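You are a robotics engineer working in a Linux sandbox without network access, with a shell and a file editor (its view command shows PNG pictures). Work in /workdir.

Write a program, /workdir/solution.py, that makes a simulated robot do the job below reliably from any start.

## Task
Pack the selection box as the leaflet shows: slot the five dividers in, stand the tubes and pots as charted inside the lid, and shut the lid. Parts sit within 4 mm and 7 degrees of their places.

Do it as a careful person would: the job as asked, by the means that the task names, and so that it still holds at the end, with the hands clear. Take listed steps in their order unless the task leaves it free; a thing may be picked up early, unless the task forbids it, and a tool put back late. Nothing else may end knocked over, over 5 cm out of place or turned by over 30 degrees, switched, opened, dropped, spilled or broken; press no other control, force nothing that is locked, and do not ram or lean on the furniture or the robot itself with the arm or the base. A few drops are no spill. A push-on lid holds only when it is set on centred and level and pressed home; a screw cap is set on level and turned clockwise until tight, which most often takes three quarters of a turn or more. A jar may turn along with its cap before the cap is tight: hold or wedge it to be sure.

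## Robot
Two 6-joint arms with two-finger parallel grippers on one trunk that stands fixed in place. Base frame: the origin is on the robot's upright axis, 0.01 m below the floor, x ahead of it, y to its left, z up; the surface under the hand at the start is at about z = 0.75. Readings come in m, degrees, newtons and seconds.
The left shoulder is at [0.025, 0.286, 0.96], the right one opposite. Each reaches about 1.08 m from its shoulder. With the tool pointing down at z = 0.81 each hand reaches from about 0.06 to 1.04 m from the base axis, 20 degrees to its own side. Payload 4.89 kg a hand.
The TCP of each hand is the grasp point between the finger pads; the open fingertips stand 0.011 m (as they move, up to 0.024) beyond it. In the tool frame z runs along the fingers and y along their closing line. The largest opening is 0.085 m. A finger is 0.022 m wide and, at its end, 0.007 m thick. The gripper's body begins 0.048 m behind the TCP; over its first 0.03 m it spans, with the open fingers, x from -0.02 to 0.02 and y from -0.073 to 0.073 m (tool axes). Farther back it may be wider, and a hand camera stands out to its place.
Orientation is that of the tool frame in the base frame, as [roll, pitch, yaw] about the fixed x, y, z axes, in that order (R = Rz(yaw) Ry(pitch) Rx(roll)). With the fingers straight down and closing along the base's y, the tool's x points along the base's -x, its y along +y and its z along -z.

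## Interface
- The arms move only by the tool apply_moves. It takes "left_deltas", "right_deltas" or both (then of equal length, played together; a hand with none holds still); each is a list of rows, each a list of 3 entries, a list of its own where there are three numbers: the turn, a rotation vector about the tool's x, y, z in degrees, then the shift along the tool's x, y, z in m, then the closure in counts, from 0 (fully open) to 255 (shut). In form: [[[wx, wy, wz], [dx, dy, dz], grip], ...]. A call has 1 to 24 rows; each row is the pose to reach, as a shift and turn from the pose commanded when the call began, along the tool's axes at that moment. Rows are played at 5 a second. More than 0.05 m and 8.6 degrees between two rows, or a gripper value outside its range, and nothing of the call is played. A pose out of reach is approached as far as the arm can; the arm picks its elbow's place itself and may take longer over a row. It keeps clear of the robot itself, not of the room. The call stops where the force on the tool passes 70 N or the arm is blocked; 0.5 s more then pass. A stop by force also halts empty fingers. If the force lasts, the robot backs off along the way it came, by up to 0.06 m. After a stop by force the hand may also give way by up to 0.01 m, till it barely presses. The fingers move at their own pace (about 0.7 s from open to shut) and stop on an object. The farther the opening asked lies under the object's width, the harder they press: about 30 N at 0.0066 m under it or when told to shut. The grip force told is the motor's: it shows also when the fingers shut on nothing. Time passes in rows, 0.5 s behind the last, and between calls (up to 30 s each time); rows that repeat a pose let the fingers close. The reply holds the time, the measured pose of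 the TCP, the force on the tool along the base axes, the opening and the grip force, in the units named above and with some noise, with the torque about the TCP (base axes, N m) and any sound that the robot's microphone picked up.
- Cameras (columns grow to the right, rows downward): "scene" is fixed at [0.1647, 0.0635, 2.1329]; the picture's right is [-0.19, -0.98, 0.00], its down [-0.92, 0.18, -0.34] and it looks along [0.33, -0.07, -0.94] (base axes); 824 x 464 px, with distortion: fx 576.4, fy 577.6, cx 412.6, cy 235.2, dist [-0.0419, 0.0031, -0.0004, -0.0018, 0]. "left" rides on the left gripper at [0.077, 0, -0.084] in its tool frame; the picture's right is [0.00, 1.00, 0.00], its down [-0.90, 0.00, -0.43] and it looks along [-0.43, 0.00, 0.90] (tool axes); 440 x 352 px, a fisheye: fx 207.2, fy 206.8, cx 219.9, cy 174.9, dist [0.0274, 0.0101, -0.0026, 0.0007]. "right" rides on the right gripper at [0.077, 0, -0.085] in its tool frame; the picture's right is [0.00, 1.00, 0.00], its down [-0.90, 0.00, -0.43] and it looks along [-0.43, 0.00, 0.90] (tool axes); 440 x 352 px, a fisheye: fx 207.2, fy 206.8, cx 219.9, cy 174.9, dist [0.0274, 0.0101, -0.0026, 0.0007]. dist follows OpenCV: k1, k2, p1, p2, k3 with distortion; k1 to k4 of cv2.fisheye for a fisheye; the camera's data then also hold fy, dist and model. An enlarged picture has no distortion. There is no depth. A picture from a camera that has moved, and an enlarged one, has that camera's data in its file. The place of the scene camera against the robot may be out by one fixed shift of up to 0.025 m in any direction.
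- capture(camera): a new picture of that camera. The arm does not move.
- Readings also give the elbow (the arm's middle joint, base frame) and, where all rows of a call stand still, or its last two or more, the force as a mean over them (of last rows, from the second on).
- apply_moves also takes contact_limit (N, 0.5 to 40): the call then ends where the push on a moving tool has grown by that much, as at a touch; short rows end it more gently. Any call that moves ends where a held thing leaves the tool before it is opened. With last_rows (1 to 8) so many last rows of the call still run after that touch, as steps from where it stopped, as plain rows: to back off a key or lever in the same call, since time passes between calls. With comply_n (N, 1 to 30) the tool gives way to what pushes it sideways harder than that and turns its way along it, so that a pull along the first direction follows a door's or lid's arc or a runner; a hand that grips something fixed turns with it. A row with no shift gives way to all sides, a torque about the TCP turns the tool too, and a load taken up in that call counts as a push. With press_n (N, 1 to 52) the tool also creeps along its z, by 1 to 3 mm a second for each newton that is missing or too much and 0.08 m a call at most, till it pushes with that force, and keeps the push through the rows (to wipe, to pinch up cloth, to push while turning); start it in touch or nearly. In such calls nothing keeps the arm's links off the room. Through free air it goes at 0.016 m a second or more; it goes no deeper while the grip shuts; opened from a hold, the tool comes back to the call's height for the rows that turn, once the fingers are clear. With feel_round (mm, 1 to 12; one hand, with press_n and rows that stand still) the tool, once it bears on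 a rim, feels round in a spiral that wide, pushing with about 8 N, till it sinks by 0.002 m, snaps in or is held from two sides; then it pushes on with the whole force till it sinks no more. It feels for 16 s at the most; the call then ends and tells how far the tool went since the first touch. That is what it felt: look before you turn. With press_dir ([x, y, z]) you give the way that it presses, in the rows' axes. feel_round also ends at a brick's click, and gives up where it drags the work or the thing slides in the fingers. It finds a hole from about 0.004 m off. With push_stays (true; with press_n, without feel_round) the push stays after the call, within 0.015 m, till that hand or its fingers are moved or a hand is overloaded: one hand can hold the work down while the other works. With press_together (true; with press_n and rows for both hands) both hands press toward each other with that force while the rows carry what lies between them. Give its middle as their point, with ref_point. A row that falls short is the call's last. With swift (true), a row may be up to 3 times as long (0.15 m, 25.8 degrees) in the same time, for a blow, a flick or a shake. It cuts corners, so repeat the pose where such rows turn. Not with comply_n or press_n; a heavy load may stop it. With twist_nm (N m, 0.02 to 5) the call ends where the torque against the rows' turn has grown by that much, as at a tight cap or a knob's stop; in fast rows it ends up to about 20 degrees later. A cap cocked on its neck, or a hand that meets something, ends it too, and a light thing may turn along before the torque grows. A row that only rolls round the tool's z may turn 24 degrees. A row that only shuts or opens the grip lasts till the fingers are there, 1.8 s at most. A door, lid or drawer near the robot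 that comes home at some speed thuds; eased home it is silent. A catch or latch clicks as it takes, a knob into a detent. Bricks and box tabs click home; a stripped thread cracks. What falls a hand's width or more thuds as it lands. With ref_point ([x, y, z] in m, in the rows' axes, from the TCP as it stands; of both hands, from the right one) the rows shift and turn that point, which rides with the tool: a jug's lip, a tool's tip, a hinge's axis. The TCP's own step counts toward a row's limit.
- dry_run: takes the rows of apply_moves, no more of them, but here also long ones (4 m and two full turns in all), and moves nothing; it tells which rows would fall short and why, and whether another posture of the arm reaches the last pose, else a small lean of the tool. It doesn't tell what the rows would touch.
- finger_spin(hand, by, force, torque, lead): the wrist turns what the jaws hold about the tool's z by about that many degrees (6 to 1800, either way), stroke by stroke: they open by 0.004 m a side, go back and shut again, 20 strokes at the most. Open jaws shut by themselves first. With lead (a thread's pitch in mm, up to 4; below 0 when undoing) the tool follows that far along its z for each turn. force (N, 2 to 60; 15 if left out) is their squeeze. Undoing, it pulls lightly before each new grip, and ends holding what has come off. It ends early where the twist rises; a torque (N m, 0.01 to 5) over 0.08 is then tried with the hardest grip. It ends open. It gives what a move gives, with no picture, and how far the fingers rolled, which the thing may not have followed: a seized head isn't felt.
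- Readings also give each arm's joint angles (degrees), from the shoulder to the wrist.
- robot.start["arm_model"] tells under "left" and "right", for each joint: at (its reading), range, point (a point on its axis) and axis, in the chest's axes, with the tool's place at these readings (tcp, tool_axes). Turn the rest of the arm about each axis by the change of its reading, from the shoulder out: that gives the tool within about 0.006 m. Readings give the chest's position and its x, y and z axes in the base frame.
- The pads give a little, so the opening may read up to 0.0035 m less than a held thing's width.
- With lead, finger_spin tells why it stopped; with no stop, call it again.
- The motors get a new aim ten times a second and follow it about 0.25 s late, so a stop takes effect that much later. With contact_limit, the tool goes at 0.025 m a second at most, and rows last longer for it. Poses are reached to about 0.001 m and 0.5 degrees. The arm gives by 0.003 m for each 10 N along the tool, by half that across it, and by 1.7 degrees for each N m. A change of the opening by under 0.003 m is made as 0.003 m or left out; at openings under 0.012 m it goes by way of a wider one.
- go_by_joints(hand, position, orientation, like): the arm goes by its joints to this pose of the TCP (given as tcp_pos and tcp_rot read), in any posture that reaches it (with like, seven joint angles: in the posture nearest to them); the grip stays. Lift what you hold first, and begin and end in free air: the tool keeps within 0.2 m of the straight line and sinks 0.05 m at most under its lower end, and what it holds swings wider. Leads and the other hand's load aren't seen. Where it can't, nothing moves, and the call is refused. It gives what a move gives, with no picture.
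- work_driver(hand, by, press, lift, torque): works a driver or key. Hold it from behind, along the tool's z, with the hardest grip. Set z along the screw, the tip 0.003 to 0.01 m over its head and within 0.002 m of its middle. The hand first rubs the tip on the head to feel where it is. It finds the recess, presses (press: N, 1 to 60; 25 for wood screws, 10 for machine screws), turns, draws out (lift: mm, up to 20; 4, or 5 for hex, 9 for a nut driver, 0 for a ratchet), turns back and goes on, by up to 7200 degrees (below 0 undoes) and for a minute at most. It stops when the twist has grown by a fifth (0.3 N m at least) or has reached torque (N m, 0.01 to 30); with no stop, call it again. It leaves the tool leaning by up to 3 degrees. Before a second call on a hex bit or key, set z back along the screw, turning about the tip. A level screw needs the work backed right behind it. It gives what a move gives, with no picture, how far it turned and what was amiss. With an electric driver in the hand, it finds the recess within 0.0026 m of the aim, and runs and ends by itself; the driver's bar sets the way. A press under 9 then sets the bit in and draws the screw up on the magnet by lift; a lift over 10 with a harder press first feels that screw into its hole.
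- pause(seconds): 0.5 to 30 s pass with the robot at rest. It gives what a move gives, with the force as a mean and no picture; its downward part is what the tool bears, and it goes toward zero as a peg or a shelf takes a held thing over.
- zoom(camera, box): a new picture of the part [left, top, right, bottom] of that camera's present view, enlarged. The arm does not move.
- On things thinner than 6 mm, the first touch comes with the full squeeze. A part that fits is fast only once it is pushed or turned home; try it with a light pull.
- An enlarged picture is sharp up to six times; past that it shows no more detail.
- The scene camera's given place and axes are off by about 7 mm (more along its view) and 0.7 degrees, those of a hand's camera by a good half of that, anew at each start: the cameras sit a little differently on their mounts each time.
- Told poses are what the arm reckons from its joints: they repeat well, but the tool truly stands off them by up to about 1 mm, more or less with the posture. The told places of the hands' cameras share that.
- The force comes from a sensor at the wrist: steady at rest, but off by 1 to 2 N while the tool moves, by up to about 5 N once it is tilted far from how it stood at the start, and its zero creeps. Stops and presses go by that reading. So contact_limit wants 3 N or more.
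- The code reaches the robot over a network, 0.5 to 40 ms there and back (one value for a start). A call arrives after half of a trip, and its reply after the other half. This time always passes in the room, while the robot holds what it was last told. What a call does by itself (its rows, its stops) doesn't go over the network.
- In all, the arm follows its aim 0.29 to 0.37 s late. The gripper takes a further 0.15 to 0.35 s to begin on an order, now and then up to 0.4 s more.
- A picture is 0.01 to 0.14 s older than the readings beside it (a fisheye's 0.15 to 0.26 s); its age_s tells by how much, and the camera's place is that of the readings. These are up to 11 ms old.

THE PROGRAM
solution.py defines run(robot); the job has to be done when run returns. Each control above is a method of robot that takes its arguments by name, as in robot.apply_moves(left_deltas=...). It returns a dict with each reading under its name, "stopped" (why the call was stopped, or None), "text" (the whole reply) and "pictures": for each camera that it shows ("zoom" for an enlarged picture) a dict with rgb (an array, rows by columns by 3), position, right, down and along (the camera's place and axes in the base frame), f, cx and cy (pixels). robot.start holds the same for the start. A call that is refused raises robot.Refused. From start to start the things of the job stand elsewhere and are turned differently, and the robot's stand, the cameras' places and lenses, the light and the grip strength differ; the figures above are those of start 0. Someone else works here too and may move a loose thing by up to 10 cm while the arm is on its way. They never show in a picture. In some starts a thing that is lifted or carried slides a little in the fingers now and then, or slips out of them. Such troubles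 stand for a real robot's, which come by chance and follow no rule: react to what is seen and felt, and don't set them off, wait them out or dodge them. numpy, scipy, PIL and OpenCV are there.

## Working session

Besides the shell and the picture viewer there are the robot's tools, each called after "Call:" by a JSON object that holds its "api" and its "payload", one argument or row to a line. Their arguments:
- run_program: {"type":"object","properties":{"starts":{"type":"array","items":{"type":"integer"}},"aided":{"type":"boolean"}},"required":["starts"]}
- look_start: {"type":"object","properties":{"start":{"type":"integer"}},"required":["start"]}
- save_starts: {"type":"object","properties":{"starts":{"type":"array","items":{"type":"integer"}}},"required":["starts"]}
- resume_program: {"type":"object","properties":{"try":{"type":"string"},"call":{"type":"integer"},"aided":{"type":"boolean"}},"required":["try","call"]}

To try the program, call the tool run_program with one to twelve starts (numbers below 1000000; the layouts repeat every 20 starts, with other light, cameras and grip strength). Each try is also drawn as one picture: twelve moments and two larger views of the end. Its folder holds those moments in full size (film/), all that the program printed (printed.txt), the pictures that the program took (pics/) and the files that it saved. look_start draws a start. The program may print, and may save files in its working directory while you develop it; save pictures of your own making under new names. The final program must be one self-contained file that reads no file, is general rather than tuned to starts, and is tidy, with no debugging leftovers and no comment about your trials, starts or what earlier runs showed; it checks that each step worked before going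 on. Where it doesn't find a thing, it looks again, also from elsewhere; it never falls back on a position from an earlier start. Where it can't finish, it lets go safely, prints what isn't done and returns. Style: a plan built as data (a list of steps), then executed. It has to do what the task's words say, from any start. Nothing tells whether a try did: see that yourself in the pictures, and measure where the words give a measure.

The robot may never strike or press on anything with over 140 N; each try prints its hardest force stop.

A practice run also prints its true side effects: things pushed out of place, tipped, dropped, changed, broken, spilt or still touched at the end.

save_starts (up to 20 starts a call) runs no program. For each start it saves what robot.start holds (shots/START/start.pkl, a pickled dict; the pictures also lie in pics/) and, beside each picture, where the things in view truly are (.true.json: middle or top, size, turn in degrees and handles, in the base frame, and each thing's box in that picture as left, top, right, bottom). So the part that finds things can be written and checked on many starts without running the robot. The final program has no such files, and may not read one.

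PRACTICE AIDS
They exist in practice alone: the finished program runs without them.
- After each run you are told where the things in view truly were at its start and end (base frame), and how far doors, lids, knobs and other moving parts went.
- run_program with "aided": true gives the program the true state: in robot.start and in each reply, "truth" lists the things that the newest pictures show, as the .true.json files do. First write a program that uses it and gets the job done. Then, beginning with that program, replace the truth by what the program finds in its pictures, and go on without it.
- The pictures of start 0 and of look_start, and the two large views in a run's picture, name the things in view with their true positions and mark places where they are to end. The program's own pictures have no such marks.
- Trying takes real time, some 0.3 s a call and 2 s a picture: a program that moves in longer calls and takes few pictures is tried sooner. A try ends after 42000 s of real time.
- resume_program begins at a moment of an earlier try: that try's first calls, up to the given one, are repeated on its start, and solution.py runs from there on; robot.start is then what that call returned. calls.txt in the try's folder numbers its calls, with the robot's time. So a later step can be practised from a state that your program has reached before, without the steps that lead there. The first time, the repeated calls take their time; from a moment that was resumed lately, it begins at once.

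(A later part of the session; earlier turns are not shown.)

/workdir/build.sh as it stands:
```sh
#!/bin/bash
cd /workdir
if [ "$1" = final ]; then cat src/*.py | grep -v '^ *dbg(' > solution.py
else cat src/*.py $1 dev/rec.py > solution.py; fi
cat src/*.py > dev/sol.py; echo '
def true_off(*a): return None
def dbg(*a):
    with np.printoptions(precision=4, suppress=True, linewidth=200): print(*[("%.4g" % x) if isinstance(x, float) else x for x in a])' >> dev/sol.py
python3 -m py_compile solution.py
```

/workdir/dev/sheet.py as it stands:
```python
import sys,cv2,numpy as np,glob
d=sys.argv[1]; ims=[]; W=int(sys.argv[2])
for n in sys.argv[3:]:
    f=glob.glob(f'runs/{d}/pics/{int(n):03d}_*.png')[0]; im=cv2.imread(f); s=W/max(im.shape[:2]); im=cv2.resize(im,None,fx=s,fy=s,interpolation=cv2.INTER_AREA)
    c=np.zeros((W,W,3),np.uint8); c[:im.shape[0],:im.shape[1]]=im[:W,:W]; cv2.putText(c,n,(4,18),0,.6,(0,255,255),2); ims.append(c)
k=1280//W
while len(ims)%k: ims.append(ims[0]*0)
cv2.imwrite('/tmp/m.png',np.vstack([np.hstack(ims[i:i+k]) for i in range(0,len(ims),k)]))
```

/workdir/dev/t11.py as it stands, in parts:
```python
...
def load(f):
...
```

```bash
cd /workdir && wc -l runs/033_start210/calls.txt && awk 'NR>1' runs/033_start210/calls.txt | tail -135 | cut -c1-150; ls runs/033_start210/pics | grep png | tail -50 | tr '\n' ' '
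```

```text
271 runs/033_start210/calls.txt
137 223.9 s pause
138 223.9 s zoom
139 227.2 s apply_moves
140 228.2 s pause
141 228.2 s zoom
142 231.1 s apply_moves
143 232.8 s apply_moves
144 233.8 s apply_moves
145 235.6 s apply_moves
146 237.9 s apply_moves
147 240.1 s apply_moves
148 241.1 s pause
149 241.1 s zoom
150 244.3 s apply_moves
151 245.3 s pause
152 245.3 s zoom
153 248.0 s apply_moves
154 249.0 s pause
155 249.0 s zoom
156 253.7 s apply_moves
157 254.7 s pause
158 254.8 s zoom
159 263.6 s apply_moves
160 264.6 s pause
161 264.6 s zoom
162 267.6 s apply_moves
163 269.0 s apply_moves
164 270.1 s apply_moves
165 271.9 s apply_moves
166 274.8 s apply_moves
167 275.8 s pause
168 275.8 s zoom
169 276.9 s pause
170 276.9 s zoom
171 278.3 s apply_moves
172 279.4 s pause
173 283.2 s apply_moves
174 284.7 s apply_moves
175 286.5 s apply_moves
176 287.5 s pause
177 287.6 s zoom
178 289.1 s apply_moves
179 291.7 s apply_moves
180 293.9 s apply_moves
181 294.9 s pause
182 295.0 s zoom
183 308.7 s apply_moves
184 312.5 s apply_moves
185 313.5 s pause
186 316.8 s apply_moves
187 319.8 s apply_moves
188 323.9 s apply_moves
189 325.7 s apply_moves
190 328.3 s apply_moves
191 329.3 s pause
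192 329.3 s zoom
193 331.5 s apply_moves
194 332.5 s pause
195 332.5 s zoom
196 335.2 s apply_moves
197 336.3 s pause
198 336.3 s zoom
199 338.7 s apply_moves
200 339.8 s pause
201 339.8 s zoom
202 344.4 s apply_moves
203 345.5 s pause
204 345.5 s zoom
205 353.5 s apply_moves
206 354.6 s pause
207 354.6 s zoom
208 357.9 s apply_moves
209 360.9 s apply_moves
210 362.7 s apply_moves
211 363.8 s apply_moves
212 365.6 s apply_moves
213 369.8 s apply_moves
214 373.2 s apply_moves
215 377.0 s apply_moves
216 380.4 s apply_moves
217 381.5 s pause
218 381.5 s zoom
219 382.5 s pause
220 382.5 s zoom
221 383.0 s apply_moves
222 384.1 s apply_moves
223 385.3 s apply_moves
224 389.4 s apply_moves
225 392.8 s apply_moves
226 394.1 s apply_moves
227 398.3 s apply_moves
228 402.1 s apply_moves
229 405.9 s apply_moves
230 407.0 s pause
231 407.0 s zoom
232 409.5 s apply_moves
233 410.6 s pause
234 410.6 s zoom
235 415.1 s apply_moves
236 416.1 s pause
237 416.2 s zoom
238 419.1 s apply_moves
239 420.1 s pause
240 420.2 s zoom
241 428.8 s apply_moves
242 429.8 s pause
243 429.8 s zoom
244 433.1 s apply_moves
245 436.4 s apply_moves
246 437.2 s apply_moves
247 439.2 s apply_moves
248 440.7 s apply_moves
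249 442.5 s apply_moves
250 444.9 s apply_moves
251 445.9 s pause
252 446.0 s zoom
253 448.4 s apply_moves
254 449.4 s pause
255 449.4 s zoom
256 451.8 s apply_moves
257 452.9 s pause
258 452.9 s zoom
259 455.9 s apply_moves
260 456.9 s pause
261 456.9 s zoom
262 464.9 s apply_moves
263 465.9 s pause
264 466.0 s zoom
265 469.3 s apply_moves
266 472.4 s apply_moves
267 473.2 s apply_moves
268 475.4 s apply_moves
269 476.9 s apply_moves
270 478.7 s apply_moves
271 483.2 s apply_moves
055_zoom.png 059_zoom.png 063_zoom.png 066_zoom.png 073_zoom.png 076_zoom.png 080_zoom.png 086_zoom.png 095_zoom.png 097_zoom.png 105_zoom.png 111_zoom.png 114_zoom.png 123_zoom.png 125_zoom.png 133_zoom.png 139_zoom.png 142_zoom.png 150_zoom.png 152_zoom.png 160_zoom.png 166_zoom.png 169_zoom.png 178_zoom.png 181_zoom.png 184_zoom.png 188_zoom.png 191_zoom.png 199_zoom.png 201_zoom.png 209_zoom.png 214_zoom.png 226_zoom.png 229_zoom.png 232_zoom.png 235_zoom.png 239_zoom.png 242_zoom.png 254_zoom.png 257_zoom.png 269_zoom.png 272_zoom.png 275_zoom.png 278_zoom.png 282_zoom.png 291_zoom.png 294_zoom.png 298_zoom.png 301_zoom.png 304_zoom.png 
```

```bash
cd /workdir && cat src/30_arm.py; cat dev/rec.py
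```

```text
# ---------------------------------------------------------------- arms

def fingertip(opening):
    """How far the fingertips stand beyond the TCP."""
    return math.sqrt(0.05715 ** 2 - (opening / 2 - 0.005) ** 2) - 0.0332


def hand_balls(opening, camera):
    """The gripper and its camera as balls (x, y, z, radius) in the tool's frame."""
    tip, y = fingertip(opening), opening / 2
    knuckle, elbow = (y + 0.026, tip - 0.051), (0.057 + 0.11 * opening, -0.066 - 0.28 * opening)
    finger = np.vstack([
        balls(lattice((-0.0075, -0.0025, 0.0025, 0.0075), [y + 0.0035],
                      tip - np.array([0.0035, 0.01, 0.017, 0.024, 0.031])), 0.0035),
        balls(lattice((-0.004, 0.004), [y + 0.0082], tip - np.array([0.012, 0.02, 0.028, 0.036])), 0.005),
        balls(lattice((-0.007, 0.007), (y + 0.008, y + 0.017), [tip - 0.047]), 0.0075),
        balls([(x, *p) for x in (-0.006, 0.006) for p in np.linspace(knuckle, elbow, 5)], 0.008),
        balls([(x, *p) for x in (-0.0115, 0.0115)
               for p in np.linspace((y + 0.008, tip - 0.045), (0.013, -0.082), 5)[1:]], 0.0075),
        balls([(0, 0.012, -0.066), (0, 0.033, -0.085)], 0.015),
        balls([(-0.045, 0.008, -0.098), (-0.045, 0.008, -0.115)], 0.012)])
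    return np.vstack([finger, finger * [1, -1, 1, 1], balls(circle(0.028, -0.114, 10), 0.011),
                      balls(lattice([0], [0], (-0.145, -0.175, -0.205)), 0.042),
                      balls([camera + (0.005, 0, -0.019)], 0.022)])


def grip_counts(opening):
    widths, counts = (0, 0.0185, 0.0312, 0.0484, 0.0653, FULL_OPEN), (255, 200, 160, 110, 60, 0)
    return int(round(np.interp(opening, widths, counts)))


class Arm:
    """One arm with its gripper and camera."""

    def __init__(self, robot, name):
        self.robot, self.name, self.side = robot, name, 1 if name == "left" else -1
        self.shoulder = np.array(SHOULDER) * (1, self.side, 1)
        self.reading, self.calibrated, self.level = robot.start, False, np.eye(4)
        self.aim, self.opening = self.pose, FULL_OPEN
        self.load, self.grasp = None, None      # the part in the fingers, and how it is held
        picture = robot.start["pictures"][name]
        self.gains, self.mount = white_gains(picture["rgb"]), np.eye(4)
        self.lens = View(picture, self.gains)
        self.told_camera = inverse(self.pose) @ self.lens.pose

    @property
    def pose(self):
        rotation = Rotation.from_euler("xyz", self.reading[self.name + "_tcp_rot"], degrees=True)
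        return self.level @ frame(rotation.as_matrix(), self.reading[self.name + "_tcp_pos"])

    @property
    def width(self):
        return self.reading[self.name + "_gripper_width"]

    @property
    def load_pose(self):
        return self.pose @ inverse(self.grasp.tool)

    @property
    def camera(self):
        return self.told_camera @ self.mount

    def correct(self, remount, level):
        """Takes in how the camera truly sits, and the shift that levels this arm's readings with the other's."""
        self.mount, self.level, self.calibrated = remount, level, True
        self.aim, self.shoulder = level @ self.aim, apply(level, self.shoulder)

    def body(self, opening=None):
        """The balls of the hand as it is now with its load, or of the empty hand at an opening."""
        hand = hand_balls(min(self.width, FULL_OPEN) if opening is None else opening, self.camera[:3, 3])
        if opening is None and self.load:
            return np.vstack([moved_balls(inverse(self.grasp.tool), self.load.balls), hand])
        return hand

    def posture(self, poses, utmost=False):
        """For each tool pose: the shoulder-to-wrist span (inf out of easy, or utmost, reach), the hand's
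        heading counted on through the wrist's roll, and the balls of the wrist and forearm."""
        poses = np.asarray(poses)
        x, z = poses[:, :3, 0], poses[:, :3, 2]
        wrist = poses[:, :3, 3] - TOOL_LENGTH * z - self.shoulder
        bearing = (np.arctan2(wrist[:, 1], wrist[:, 0])
                   + self.side * np.arcsin(np.minimum(WRIST_ASIDE / norm(wrist[:, :2]), 1)))
        ahead = np.c_[np.cos(bearing), np.sin(bearing), 0 * bearing]
        aside = np.cross(UP, ahead)
        link = unit(np.cross(z, aside))
        knee = wrist - WRIST_LINK * link
        end = knee + self.side * WRIST_ASIDE * aside
        span = norm(end)
        roll = np.degrees(np.arctan2((np.cross(link, x) * z).sum(1), -(link * x).sum(1)))
        along = (span ** 2 + UPPER_ARM ** 2 - FOREARM ** 2) / (2 * span)
        rise = np.sqrt(np.maximum(UPPER_ARM ** 2 - along ** 2, 0))
        elbow = unit(end) * along[:, None] + np.cross(unit(end), aside) * rise[:, None]
        centres = [wrist, wrist - 0.05 * link, knee - 0.008 * link, (knee + end) / 2,
                   end + self.side * 0.01 * aside] + [end + k * (elbow - end) for k in (0.15, 0.3, 0.45, 0.6)]
        ok = ((span < MAX_SPAN + 0.0025 * utmost) & (abs(roll) < MAX_ROLL + 4 * utmost)
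              & ((end * ahead).sum(1) > 0.17 - 0.01 * utmost) & (abs((z * aside).sum(1)) < 0.9 + 0.02 * utmost))
        return np.where(ok, span, np.inf), np.degrees(bearing) + roll, np.stack(centres, 1) + self.shoulder

    def obstacle(self):
        """The hand and forearm as they stand now."""
        links = balls(self.posture([self.pose])[2][0], LINK_RADIUS)
        return Cluster(np.vstack([moved_balls(self.pose, self.body()), links]))

    def between(self, start, end, parts):
        """Poses on the straight way from start to end, turning the way that the wrist can."""
        swings, headings = [], []
        for pose in (start, end):
            axis = np.cross((0, 0, -1), pose[:3, 2])
            swings.append(unit(axis) * math.degrees(math.atan2(norm(axis), -pose[2, 2])))
            headings.append(yaw_of(nudge(np.r_[0, 0, 0, -swings[-1]]) @ pose) + 180)
        wound = np.diff(self.posture([start, end])[1])[0]
        sweep = wound + wrap(headings[1] - headings[0] - wound)
        first, last = np.r_[start[:3, 3], swings[0]], np.r_[end[:3, 3], swings[1]]
        return [nudge(first + k * (last - first)) @ pointing(headings[0] + k * sweep) for k in parts]

    def leg(self, start, end, stride):
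        """The rows from start to end, easing in and out."""
        probe = self.between(start, end, np.linspace(0, 1, 9))
        turning = 8 * max(angle(a, b) for a, b in zip(probe, probe[1:]))
        count = math.ceil(max(distance(start, end) / stride, turning / 8, 0.01))
        paces = np.convolve(np.ones(count), np.ones(3 if stride > 0.01 else 1))
        return self.between(start, end, np.cumsum(paces) / paces.sum())

    def play(self, poses, **options):
        """Plays poses as rows; returns why it stopped, or None."""
        for chunk in np.array_split(np.array(poses), math.ceil(len(poses) / 21)):
            steps = inverse(self.aim) @ chunk
            turns = Rotation.from_matrix(steps[:, :3, :3]).as_rotvec(degrees=True)
            rows = [[w.tolist(), step[:3, 3].tolist(), grip_counts(self.opening)]
                    for w, step in zip(turns, steps)]
            self.reading = self.robot.apply_moves(**{self.name + "_deltas": rows}, **options)
            stopped = self.reading["stopped"]
            self.aim = self.pose if stopped else chunk[-1]
            if self.load and self.width < self.grasp.width - 0.0015:
                part, self.load = self.load, None
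                part.lose(self.pose @ inverse(self.grasp.tool))
                raise Trouble(f"the {part.name} slipped out of the fingers")
            if stopped:
                return stopped
        return None

    def move(self, *goals, stride=0.04):
        """Goes through the goals in free air."""
        rows = [row for a, b in zip((self.aim,) + goals, goals) for row in self.leg(a, b, stride)]
        stopped = self.play(rows)
        if stopped:
            raise Trouble(stopped)

    def feel(self, goal, limit, stride=0.003):
        """Goes slowly toward the goal; returns whether something stopped the hand."""
        return bool(self.play(self.leg(self.aim, goal, stride), contact_limit=limit))

    def grip(self, opening):
        """Moves the fingers, and waits till they are there or something holds them still."""
        self.opening, last = opening, np.inf
        for _ in range(4):
            self.play([self.aim] * 2)
            if abs(self.width - opening) < 0.002 or abs(self.width - last) < 0.0004:
                break
            last = self.width

    def seize(self, part, grasp):
        """Shuts the fingers on the part; returns whether they hold something of its width."""
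        self.grip(max(0.0, grasp.width - grasp.squeeze))
        if grasp.askew:
            self.move(shift(z=0.01) @ self.aim, stride=0.005)
        if self.width > max(0.001, grasp.width - 0.003) and self.width < grasp.width + 0.0025:
            self.load, self.grasp, part.packed = part, replace(grasp, width=self.width), False
        return self.load is part

    def let_go(self):
        self.load = None
        self.grip(self.grasp.release)

    def settle(self):
        """Lets the hand come to rest in free air."""
        self.reading = self.robot.pause(seconds=0.5)
        self.aim = self.pose

    def picture(self, points=None, of_load=False):
        """A picture from the hand at rest: enlarged to show the points, or else the whole view."""
        self.settle()
        if points is None:
            picture = self.robot.capture(camera=self.name)["pictures"][self.name]
        else:
            local = apply(inverse(self.pose @ self.camera), points)
            flat = np.clip(local[:, :2] / np.maximum(local[:, 2:], 1e-3), -1.0, 1.0)
            middle, half = (flat.min(0) + flat.max(0)) / 2, max(np.ptp(flat, axis=0).max() / 2, 0.18)
            middle = np.clip(middle, half - 1.0, 1.0 - half)
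            uv = self.lens.pixels(lattice(*[(m - half, m + half) for m in middle], [1]))
            box = [uv[:2, 0].mean(), uv[::2, 1].mean(), uv[2:, 0].mean(), uv[1::2, 1].mean()]
            reply = self.robot.zoom(camera=self.name, box=[int(round(side)) for side in box])
            picture = reply["pictures"]["zoom"]
        screen = self.body(self.width if of_load else None)
        view = View(picture, self.gains, moved_balls(self.pose, screen[:-1]))
        view.pose = self.level @ view.pose @ self.mount
        return view


import pickle as _pickle, traceback as _tb, time as _time
class _Rec:
    def __init__(s, robot):
        s._r = robot; s.start = robot.start; s.Refused = robot.Refused; s.log = [('start', {}, robot.start)]
    def __getattr__(s, name):
        f = getattr(s._r, name)
        def call(**kw):
            r = f(**kw)
            q = dict(r); q['pictures'] = {c: {k: v for k, v in p.items() if k != 'rgb'} for c, p in r.get('pictures', {}).items()}
            s.log.append((name, kw, q))
            extra = {k: v for k, v in r.items() if 'sound' in k or 'heard' in k}
            if r.get('stopped') or extra: dbg('   !', name, (r.get('stopped') or '')[:90], extra)
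            return r
        return call
_LOG = []
_REC = [None]
def dbg(*a):
    with np.printoptions(precision=4, suppress=True, linewidth=200):
        _LOG.append('[%d] ' % (len(_REC[0].log) - 1) + ' '.join(('%.4g' % x) if isinstance(x, float) else str(x) for x in a))
_run = run
def run(robot):
    rec = _REC[0] = _Rec(robot); t = _time.process_time()
    try:
        _run(rec)
    except Exception:
        print(_tb.format_exc()[-900:]); dbg(_tb.format_exc())
    finally:
        dbg('cpu', _time.process_time() - t)
        _pickle.dump(rec.log, open('rec.pkl', 'wb')); _pickle.dump(_SNAP, open('snap.pkl', 'wb')); open('log.txt', 'w').write('\n'.join(_LOG) + '\n')
def true_off(part, pose):
    w = part.name.split()
    T = [t for t in (_REC[0].log[-1][2].get('truth') or []) if w[0] in t['name'] and w[1] in t['name']]
    if not T: return None
    off = [(apply(inverse(pose), t['centre']) - (0, 0, part.height / 2)) * 1e3 for t in T]
    k = int(np.argmin([norm(o) for o in off]))
    return '%s tilt %s' % (np.round(off[k], 1), T[k].get('tilt'))
_pi = Survey.pose_in
def _pose_in(s, views, part, near):
    n = len(_REC[0].log) - 1
    _pickle.dump(dict(views=[{k: (np.clip(x, 0, 255).astype(np.uint8) if k == 'rgb' else x) for k, x in v.__dict__.items() if k != 'smooth'} for v in views], part=s.parts.index(part), near=near, box=s.box, holder=s.holder, leaflet=s.leaflet, table=s.table, poses=[p.pose for p in s.parts], truth=[r[2].get('truth') for r in _REC[0].log[-12:] if r[2].get('pictures')]), open('locate%d.pkl' % n, 'wb'))
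    return _pi(s, views, part, near)
Survey.pose_in = _pose_in
import sys as _sys
_SNAP = {}; _pic = Arm.picture; _PK = []; _in = Packer.__init__
def _init(s, r): _in(s, r); _PK.append(s)
Packer.__init__ = _init
def _picture(s, *a, **k):
    v = _pic(s, *a, **k); p = _PK[0]
    _SNAP[len(_REC[0].log) - 1] = dict(arm=s.name, gains=s.gains, mount=s.mount, level=s.level, landmarks=p.landmarks, screen=v.screen, box=p.box, holder=p.holder, leaflet=p.leaflet, table=p.table, poses=[x.pose for x in p.parts], packed=[x.packed for x in p.parts], places=[x.place for x in p.parts], load=s.load and p.parts.index(s.load), grasp=s.load and dict(s.grasp.__dict__), pose=s.pose, caller=[_sys._getframe(j).f_code.co_name for j in (1, 2)])
    return v
Arm.picture = _picture
```

```bash
cd /workdir && ./build.sh && python3 dev/sheet.py 033_start210 320 226 229 232 235 239 242 254 257 269 272 275 278 282 291 294 298 301 304
```

```text
(no output)
```

View /tmp/m.png

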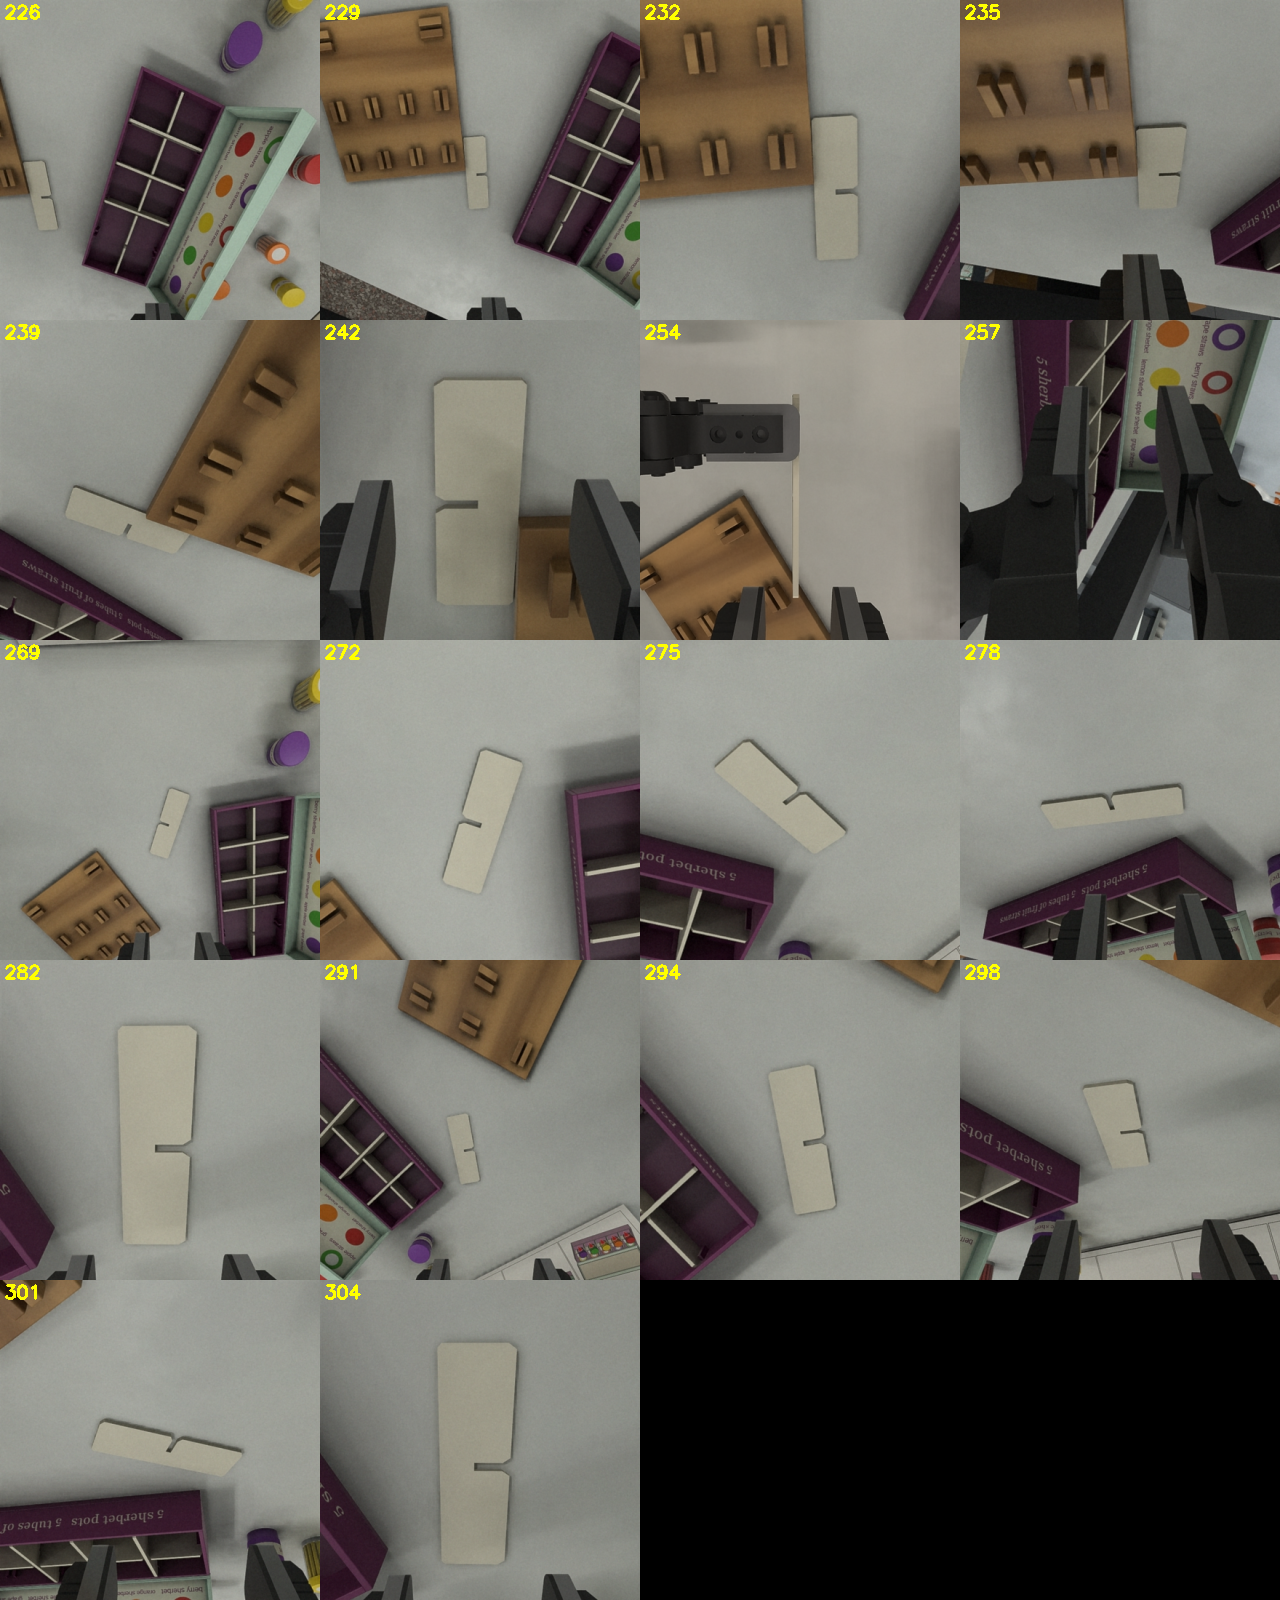

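Call:
{"api": "run_program", "payload": {
  "starts": [210],
  "aided": true
}}

```text
start 210: the program ran to its end; ended at 690 s after 374 calls; force stops 0; side effects: none; picture: runs/034_start210/film.png
truly, at the start (base frame, m): selection box middle [0.569, 0.046, 0.766], turned -171.0 degrees; long divider middle [0.564, 0.321, 0.772], turned -56.0 degrees; short divider middle [0.454, 0.321, 0.772], turned 34.0 degrees; short divider middle [0.476, 0.287, 0.772], turned 34.0 degrees; short divider middle [0.499, 0.253, 0.772], turned 34.0 degrees; short divider middle [0.522, 0.219, 0.772], turned 34.0 degrees; green straw tube middle [0.658, -0.221, 0.772], turned -16.0 degrees; purple straw tube middle [0.827, -0.22, 0.772], turned 64.0 degrees; red straw tube middle [0.83, -0.157, 0.772], turned 49.0 degrees; orange straw tube middle [0.595, -0.145, 0.772], turned 127.0 degrees; yellow straw tube middle [0.797, 0.015, 0.772], turned 84.0 degrees; red sherbet pot middle [0.697, -0.114, 0.771], turned 144.0 degrees; orange sherbet pot middle [0.511, -0.111, 0.771], turned 83.0 degrees; yellow sherbet pot middle [0.556, -0.212, 0.771], turned 159.0 degrees; green sherbet pot middle [0.619, -0.07, 0.771], turned -56.0 degrees; purple sherbet pot middle [0.742, 0.033, 0.771], turned -28.0 degrees
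truly, at the end (base frame, m): selection box middle [0.569, 0.046, 0.766], turned -171.0 degrees; long divider middle [0.57, 0.046, 0.768], turned 9.0 degrees; short divider middle [0.639, 0.057, 0.768], turned 99.0 degrees; short divider middle [0.592, 0.049, 0.768], turned 99.0 degrees; short divider middle [0.546, 0.042, 0.768], turned 99.0 degrees; short divider middle [0.5, 0.035, 0.768], turned 99.0 degrees; green straw tube middle [0.666, 0.037, 0.776], turned -22.0 degrees; purple straw tube middle [0.62, 0.03, 0.776], turned 73.0 degrees; red straw tube middle [0.573, 0.022, 0.776], turned 43.0 degrees; orange straw tube middle [0.662, -0.209, 0.764], turned 179.0 degrees; yellow straw tube middle [0.797, 0.015, 0.772], turned 84.0 degrees; red sherbet pot middle [0.697, -0.114, 0.771], turned 144.0 degrees; orange sherbet pot middle [0.511, -0.111, 0.771], turned 83.0 degrees; yellow sherbet pot middle [0.556, -0.212, 0.771], turned 159.0 degrees; green sherbet pot middle [0.619, -0.07, 0.771], turned -56.0 degrees; purple sherbet pot middle [0.742, 0.033, 0.771], turned -28.0 degrees
fill cell 4 of the back row: the orange tube slipped out of the fingers
fill cell 4 of the back row: the fingers missed the orange tube
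fill cell 4 of the back row: the orange tube slipped out of the fingers
fill cell 4 of the back row: the fingers missed the orange tube
Not done: fill cell 4 of the back row; fill cell 5 of the back row; fill cell 1 of the front row; fill cell 2 of the front row; fill cell 3 of the front row; fill cell 4 of the front row; fill cell 5 of the front row; check the packing; shut the lid
```

```bash
cd /workdir && python3 dev/ev.py runs/034_start210; grep -n "orange tube" runs/034_start210/log.txt | head -3; awk '/PLAN orange tube/{f=1} f' runs/034_start210/log.txt | cut -c1-190
```

```text
== runs/034_start210
  152 seat [ 0.5096  0.0511 17.6205] 0.0024
  177 seat [ 0.4894  0.0377 17.1061] 0.0024
  257 FAIL fill cell 4 of the back row the orange tube slipped out of the fingers
  272 LOCATE orange tube 240.9 161.7 TRUE [-0.6  5.2  4.6] tilt 180
  282 FAIL fill cell 4 of the back row the fingers missed the orange tube
  300 LOCATE orange tube 292.5 172.2 TRUE [ 0.3 -1.2  1.8] tilt 180
  315 FAIL fill cell 4 of the back row the orange tube slipped out of the fingers
  330 LOCATE orange tube 741.8 90.07 TRUE [ 0.4 -0.8 -0.6] tilt 89
  344 ASIDE orange tube [ 0.66   -0.188   0.7646] 90 14.73
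  347 in_hand orange tube [3.0152 0.4449 0.6998] 2.752 1 35 was [ 0.7  0.2 -0.2] tilt 89 TRUE [-1.3 -0.3 -0.8] tilt 89
  365 LOCATE orange tube 928.1 89.04 TRUE [-0.4 -0.6  0.2] tilt 89
  371 gripped True 0.0492 0.0548 0
  373 FAIL fill cell 4 of the back row the fingers missed the orange tube
  374 cpu 95.31
17:[24]   cand orange tube [0.4977 0.1882 0.7501] 0.2708 65
24:[41]   cand orange tube [0.4969 0.1872 0.7501] 0.2959 58
33:[44]   cand orange tube [0.5884 0.2672 0.7577] 0.1484 38
[249] PLAN orange tube right 1.067 tilt 8 w 0.029 0.0002225 -59.83 0.055 [0. 0. 0.]
[252]   cand orange tube [ 0.5955 -0.1448  0.7501] 0.9921 252
[255] gripped False 0.0007995 0.0288 18.3
[257]    ! apply_moves stopped in row 10 (right hand): the held thing left the tool; the commanded pose is now th {'heard': 'thud'}
[257] FAIL fill cell 4 of the back row the orange tube slipped out of the fingers
[260]   cand red pot [ 0.6974 -0.1132  0.7501] 0.7194 100
[260]   cand orange pot [ 0.5118 -0.1105  0.7501] 0.7554 105
[260]   cand yellow pot [ 0.5563 -0.2119  0.7501] 0.9338 141
[260]   cand green pot [ 0.6196 -0.07    0.7501] 0.7571 106
[263]   cand orange pot [ 0.5114 -0.1105  0.7501] 0.8583 109
[263]   cand orange pot [0.4834 0.1516 0.7501] 0.05607 6
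[263]   cand orange pot [0.5787 0.2189 0.7501] 0.2353 24
[263]   cand orange pot [0.4175 0.2479 0.7501] 0.2857 30
[263]   cand orange pot [0.5089 0.2985 0.7577] 0.3725 38
[263]   cand green pot [ 0.6191 -0.0699  0.7501] 0.9474 108
[263] patch orange tube [ 0.5564 -0.0654]
[266]   cand orange pot [ 0.5114 -0.1107  0.7501] 0.6484 59
[272]   cand orange pot [ 0.5117 -0.1102  0.7501] 1 72
[272]   cand green pot [ 0.619  -0.0695  0.7501] 0.8308 54
[272] LOCATE orange tube 240.9 161.7 TRUE [-0.6  5.2  4.6] tilt 180
[272] confirm 0.426 95
[275] fit_box [0.4446 0.0964 0.    ] -0.1624 0.9625 154
[275] fit_box [0.0004 0.0009 0.    ] 0.001343 0.9625 154
[275] fit_box [-11.1783   0.2446   0.    ] -0.1259 0.7483 107
[275] fit_box [-0.0139  0.0032  0.    ] 0.001352 0.7643 107
[275] fit_box [19.4775 -0.072   0.    ] -0.2535 0.6483 94
[275] fit_box [0.0133 0.0014 0.    ] -0.001067 0.625 95
[275] lid 114.2 0.9521 139
[275] PLAN orange tube right 6.951 tilt 59.07 w 0.028 -0.0136 -26.68 0.04 [ 0. -0.  0.]
[278] refit orange tube [ 0.0206 -0.4768] 0.4722 34 TRUE [ 5.7 -0.4  4.8] tilt 180
[280] gripped False 0.0006035 0.0204 0
[282] FAIL fill cell 4 of the back row the fingers missed the orange tube
[285]   cand red pot [ 0.6974 -0.1133  0.7501] 0.845 109
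[285]   cand orange pot [ 0.5117 -0.1105  0.7501] 0.8741 125
[285]   cand yellow pot [ 0.5561 -0.2119  0.7501] 0.8725 130
[285]   cand green pot [ 0.6197 -0.0698  0.7501] 0.7574 103
[285]   cand purple pot [0.742  0.0337 0.7501] 0.9429 33
[288]   cand orange pot [ 0.5114 -0.1104  0.7501] 0.773 109
[288]   cand yellow pot [ 0.5557 -0.2119  0.7501] 0.6489 85
[288]   cand green pot [ 0.6189 -0.0698  0.7501] 0.7474 71
[291]   cand red pot [ 0.697  -0.1132  0.7501] 1 160
[291]   cand yellow tube [0.7965 0.0144 0.7501] 1 239
[291]   cand green pot [ 0.6193 -0.0702  0.7501] 0.7239 97
[291]   cand purple pot [0.7414 0.033  0.7501] 0.6585 81
[291] patch orange tube [ 0.5749 -0.0677]
[294]   cand green pot [ 0.6188 -0.0699  0.7501] 0.7381 93
[297]   cand green pot [ 0.6188 -0.0701  0.7501] 0.9412 80
[300]   cand orange pot [ 0.4995 -0.119   0.7501] 0.1343 9
[300]   cand orange pot [ 0.511  -0.096   0.7501] 0 0
[300]   cand orange pot [ 0.5131 -0.0931  0.7501] 0.1286 9
[300]   cand green pot [ 0.6188 -0.0695  0.7501] 0.93 93
[300] LOCATE orange tube 292.5 172.2 TRUE [ 0.3 -1.2  1.8] tilt 180
[300] confirm 0.6748 110
[303] fit_box [-0.055   0.0616  0.    ] -0.01065 0.9688 155
[303] fit_box [-0.0002  0.0043  0.    ] -0.0002384 0.975 156
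[303] fit_box [-11.6703   0.0577   0.    ] 0.01666 0.7397 108
[303] fit_box [-0.0284  0.0053  0.    ] 0.001077 0.7552 108
[303] fit_box [18.9966  0.0445  0.    ] -0.07059 0.6351 94
[303] fit_box [0.0223 0.001  0.    ] 0.002409 0.6065 94
[303] lid 114.2 0.9315 136
[303] PLAN orange tube left 5.262 tilt 36.9 w 0.028 0.009618 107.7 0.04 [-0.0008 -0.0001  0.012 ]
[308] refit orange tube [-0.0503 -0.5789] 0.7465 53 TRUE [ 1.8 -0.5  1.9] tilt 180
[314] gripped False 0.0006781 0.0284 23.5
[315]    ! apply_moves stopped in row 9 (left hand): the held thing left the tool; the commanded pose is now the  {}
[315] FAIL fill cell 4 of the back row the orange tube slipped out of the fingers
[318]   cand red pot [ 0.6963 -0.1142  0.7501] 0.8516 109
[318]   cand orange pot [ 0.511  -0.1114  0.7501] 1 160
[318]   cand yellow pot [ 0.5551 -0.2123  0.7501] 0.7622 109
[318]   cand green pot [ 0.6189 -0.0708  0.7501] 0.6985 95
[318]   cand purple pot [0.741  0.0323 0.7501] 0.9125 73
[318] patch orange tube [ 0.5498 -0.0662]
[321]   cand orange pot [ 0.511  -0.1109  0.7501] 0.6975 83
[324]   cand orange pot [ 0.5111 -0.1105  0.7501] 0.8816 67
[324]   cand orange pot [ 0.5269 -0.0746  0.7501] 0.1455 16
[324]   cand green pot [ 0.6025 -0.0775  0.7501] 0 0
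[330]   cand orange tube [ 0.571  -0.1183  0.7501] 0.2222 50
[330] LOCATE orange tube 741.8 90.07 TRUE [ 0.4 -0.8 -0.6] tilt 89
[330] confirm 0.7758 128
[333] fit_box [-0.263   0.0423  0.    ] -0.03152 0.9875 158
[333] fit_box [0.0002 0.0011 0.    ] 0.002159 0.9875 158
[333] fit_box [-16.5288   0.073    0.    ] -0.01283 0.7407 100
[333] fit_box [-0.031  -0.0081  0.    ] 0.006636 0.7407 100
[333] fit_box [-3.1556  0.0546  0.    ] -0.06591 0.6125 98
[333] fit_box [-0.061   0.0042  0.    ] -0.009407 0.6125 98
[333] lid 114.2 0.964 107
[333] PLAN orange tube right 5.975 tilt 15.07 w 0.029 -0.0185 -81.43 0.041 [0.    0.    0.012]
[336] refit orange tube [0.8439 0.5376] 0.6721 41 TRUE [-0.7  0.2 -0.2] tilt 89
[343] gripped False 0.0004323 0.0291 21.1
[344] ASIDE orange tube [ 0.66   -0.188   0.7646] 90 14.73
[347] in_hand orange tube [3.0152 0.4449 0.6998] 2.752 1 35 was [ 0.7  0.2 -0.2] tilt 89 TRUE [-1.3 -0.3 -0.8] tilt 89
[350]    ! apply_moves stopped in row 15 (right hand): the force on the tool changed by as much as was asked; the {}
[350] seat [ 0.4    -0.2576 -1.1277] 0.0291
[355]   cand red pot [ 0.6976 -0.1132  0.7501] 1 160
[355]   cand orange pot [ 0.5118 -0.1108  0.7501] 0.7734 99
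[355]   cand yellow pot [ 0.5566 -0.2121  0.7501] 0.6439 85
[355]   cand green pot [ 0.6195 -0.0701  0.7501] 0.7917 114
[355] patch orange tube [ 0.6621 -0.212 ]
[358]   cand orange pot [ 0.6634 -0.2118  0.7501] 0.1438 22
[362]   cand orange pot [ 0.6853 -0.2179  0.7501] 0.1622 18
[365]   cand orange pot [ 0.6532 -0.2199  0.7501] 0.2124 24
[365]   cand orange tube [ 0.6491 -0.2463  0.7501] 0.1818 42
[365] LOCATE orange tube 928.1 89.04 TRUE [-0.4 -0.6  0.2] tilt 89
[365] confirm 0.837 154
[365] PLAN orange tube right 2.468 tilt 50.04 w 0.029 0.01205 98.09 0.055 [-0.  0.  0.]
[368] refit orange tube [-0.1351  1.0316] 0.8167 49 TRUE [-0.4  0.3  1.3] tilt 89
[371]    ! apply_moves stopped in row 3 (right hand): the force on the tool changed by as much as was asked; the  {}
[371] gripped True 0.0492 0.0548 0
[373] FAIL fill cell 4 of the back row the fingers missed the orange tube
[374] cpu 95.31
```

```bash
cd /workdir && python3 - <<'E'
import pickle,numpy as np
L=pickle.load(open('runs/034_start210/rec.pkl','rb'))
for i in list(range(309,317))+list(range(366,374)):
    n,k,r=L[i]; a='left' if i<330 else 'right'
    if a+'_tcp_pos' in r: print(i,n,[ (x,len(v) if isinstance(v,list) else v) for x,v in k.items()],r['time'],r[a+'_tcp_pos'],r[a+'_tcp_rot'],r[a+'_ft_force'],r[a+'_gripper_width'],r[a+'_joint angles'],(r['stopped'] or '')[:60])
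print(L[371][2]['text'][:700])
E
python3 dev/views.py 2>&1 | head -3; head -20 dev/views.py
```

```text
309 apply_moves [('left_deltas', 12)] 552.4 [0.5587, -0.0926, 0.8566] [-174.9, 36.7, -76.9] [1.1, 0.1, 0.9] 0.0404 [42.9, 56.4, 0.0, 47.8, 75.2, 114.0, 150.7] 
310 pause [('seconds', 0.5)] 553.4 [0.5586, -0.0925, 0.8566] [-174.9, 36.7, -76.9] [1.3, 0.4, 1.0] 0.0404 [42.9, 56.4, 0.0, 47.8, 75.2, 114.0, 150.7] 
311 apply_moves [('left_deltas', 11), ('contact_limit', 8)] 556.3 [0.5567, -0.0712, 0.8074] [-174.9, 36.7, -76.9] [1.7, 0.6, 0.6] 0.0404 [41.9, 56.1, 0.0, 56.2, 83.7, 114.5, 149.7] 
312 apply_moves [('left_deltas', 3), ('contact_limit', 8)] 557.5 [0.5582, -0.0709, 0.7952] [-174.9, 36.7, -76.9] [1.8, 1.2, 0.8] 0.0404 [41.8, 57.0, 0.0, 56.4, 84.7, 114.5, 149.6] 
313 apply_moves [('left_deltas', 2)] 559.6 [0.5582, -0.071, 0.7951] [-175.3, 37.1, -77.1] [1.5, 0.4, 0.8] 0.0284 [41.8, 57.3, 0.0, 55.8, 83.9, 114.5, 149.6] 
314 apply_moves [('left_deltas', 2)] 560.6 [0.5582, -0.071, 0.7951] [-175.3, 37.1, -77.1] [1.3, 0.5, 0.6] 0.0284 [41.8, 57.3, 0.0, 55.8, 83.9, 114.5, 149.6] 
315 apply_moves [('left_deltas', 9)] 563.2 [0.5573, -0.0939, 0.8566] [-175.3, 37.1, -77.1] [1.2, 0.6, -0.7] 0.0196 [43.1, 56.8, 0.0, 47.1, 74.3, 113.9, 150.7] stopped in row 9 (left hand): the held thing left the tool; 
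316 apply_moves [('left_deltas', 10)] 566.4 [0.5332, -0.0593, 1.0242] [-179.7, 0.0, -90.2] [-0.2, -0.2, 0.3] 0.0196 [34.0, 24.4, 0.0, 77.5, 102.1, 90.2, 123.8] 
366 apply_moves [('right_deltas', 7)] 677.0 [0.6821, -0.1721, 0.95] [179.8, 0.0, -120.2] [-0.1, -0.6, 0.4] 0.0548 [10.1, 27.0, 0.0, 84.9, 111.8, 89.9, -49.6] 
367 pause [('seconds', 0.5)] 678.0 [0.682, -0.1724, 0.9503] [179.8, 0.1, -120.2] [-0.2, -0.7, 0.3] 0.0548 [10.1, 26.9, 0.0, 85.0, 111.9, 89.8, -49.7] 
369 apply_moves [('right_deltas', 10)] 680.8 [0.6626, -0.2335, 0.8293] [-179.8, 49.0, -89.5] [-0.1, 1.8, 5.4] 0.0548 [-12.5, 34.1, 0.0, 105.7, 125.6, 42.6, -109.1] 
370 pause [('seconds', 0.5)] 681.8 [0.6625, -0.2334, 0.8292] [-179.8, 48.8, -89.5] [-0.4, 1.6, 5.0] 0.0548 [-12.4, 34.1, 0.0, 105.6, 125.6, 42.7, -109.1] 
371 apply_moves [('right_deltas', 11), ('contact_limit', 8)] 682.9 [0.6633, -0.2343, 0.8261] [-180.0, 47.2, -90.0] [0.1, 0.2, 1.4] 0.0548 [-12.1, 34.0, 0.0, 105.9, 127.3, 44.1, -107.4] stopped in row 3 (right hand): the force on the tool changed
372 apply_moves [('right_deltas', 2)] 684.0 [0.6632, -0.2344, 0.8264] [-179.9, 47.4, -90.0] [-0.5, 0.1, 2.4] 0.0548 [-12.1, 34.1, 0.0, 105.8, 127.1, 44.0, -107.5] 
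373 apply_moves [('right_deltas', 3)] 685.2 [0.6629, -0.2344, 0.8292] [180.0, 49.0, -89.9] [-1.7, -0.7, 7.1] 0.0548 [-12.5, 34.2, 0.0, 105.6, 125.5, 42.6, -109.0] 
time: 682.9
left_tcp_pos: [0.333, 0.6406, 1.0876]
left_tcp_rot: [-180.0, 0.2, -150.2]
left_ft_force: [0.2, 0.2, 0.2]
left_torque: [-0.03, 0.03, 0.0]
left_gripper_width: 0.0196
left_finger_force: 0.2
left_joint angles: [-61.5, -23.3, 0.0, 116.4, 93.3, 89.9, -31.7]
left_elbow: [-0.0141, 0.2689, 1.3501]
right_tcp_pos: [0.6633, -0.2343, 0.8261]
right_tcp_rot: [-180.0, 47.2, -90.0]
right_ft_force: [0.1, 0.2, 1.4]
right_torque: [-0.14, 0.01, 0.06]
right_gripper_width: 0.0548
right_finger_force: 0.0
right_joint angles: [-12.1, 34.0, 0.0, 105.9, 127.3, 44.1, -107.4]
right_elbow: [0.2939, -0.4631, 1.3122]
right joints allow a turn about the tool's z of: [280.0, -60.0]
chest position: [0.0001, -0.0, 0
import sys,pickle,glob,re; sys.path[:0]=['dev','.']
from sol import *
import sol
class Run:
    def __init__(s,d):
        s.d=d; s.L=pickle.load(open(d+'/rec.pkl','rb')); s.log=open(d+'/log.txt').read().split('\n')
        fs=sorted([f for f in glob.glob(d+'/pics/*.png') if '/000_' not in f],key=lambda f:int(f.split('/')[-1].split('_')[0]))
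        s.idx=[i for i,(n,k,r) in enumerate(s.L) if i and r.get('pictures')]
        s.file=dict(zip(s.idx,fs)); s.mount={}
        for l in s.log:
            m=re.match(r'\[(\d+)\] mount \[(.*?)\] \[(.*?)\]',l)
            if m: s.mount[s.L[int(m[1])][1]['camera']]=nudge(np.r_[np.fromstring(m[2],sep=' ')/1e3,np.fromstring(m[3],sep=' ')])
        class R: start=s.L[0][2]
        s.robot=R(); s.arms={n:Arm(R(),n) for n in('left','right')}
        for n,m in s.mount.items(): s.arms[n].mount=m
    def arm(s,i):
        a=s.arms[s.L[i][1]['camera']]; j=i
        while 'left_tcp_pos' not in s.L[j][2]: j-=1
        a.reading=s.L[j][2]; a.aim=a.pose; return a
    def view(s,i):
```

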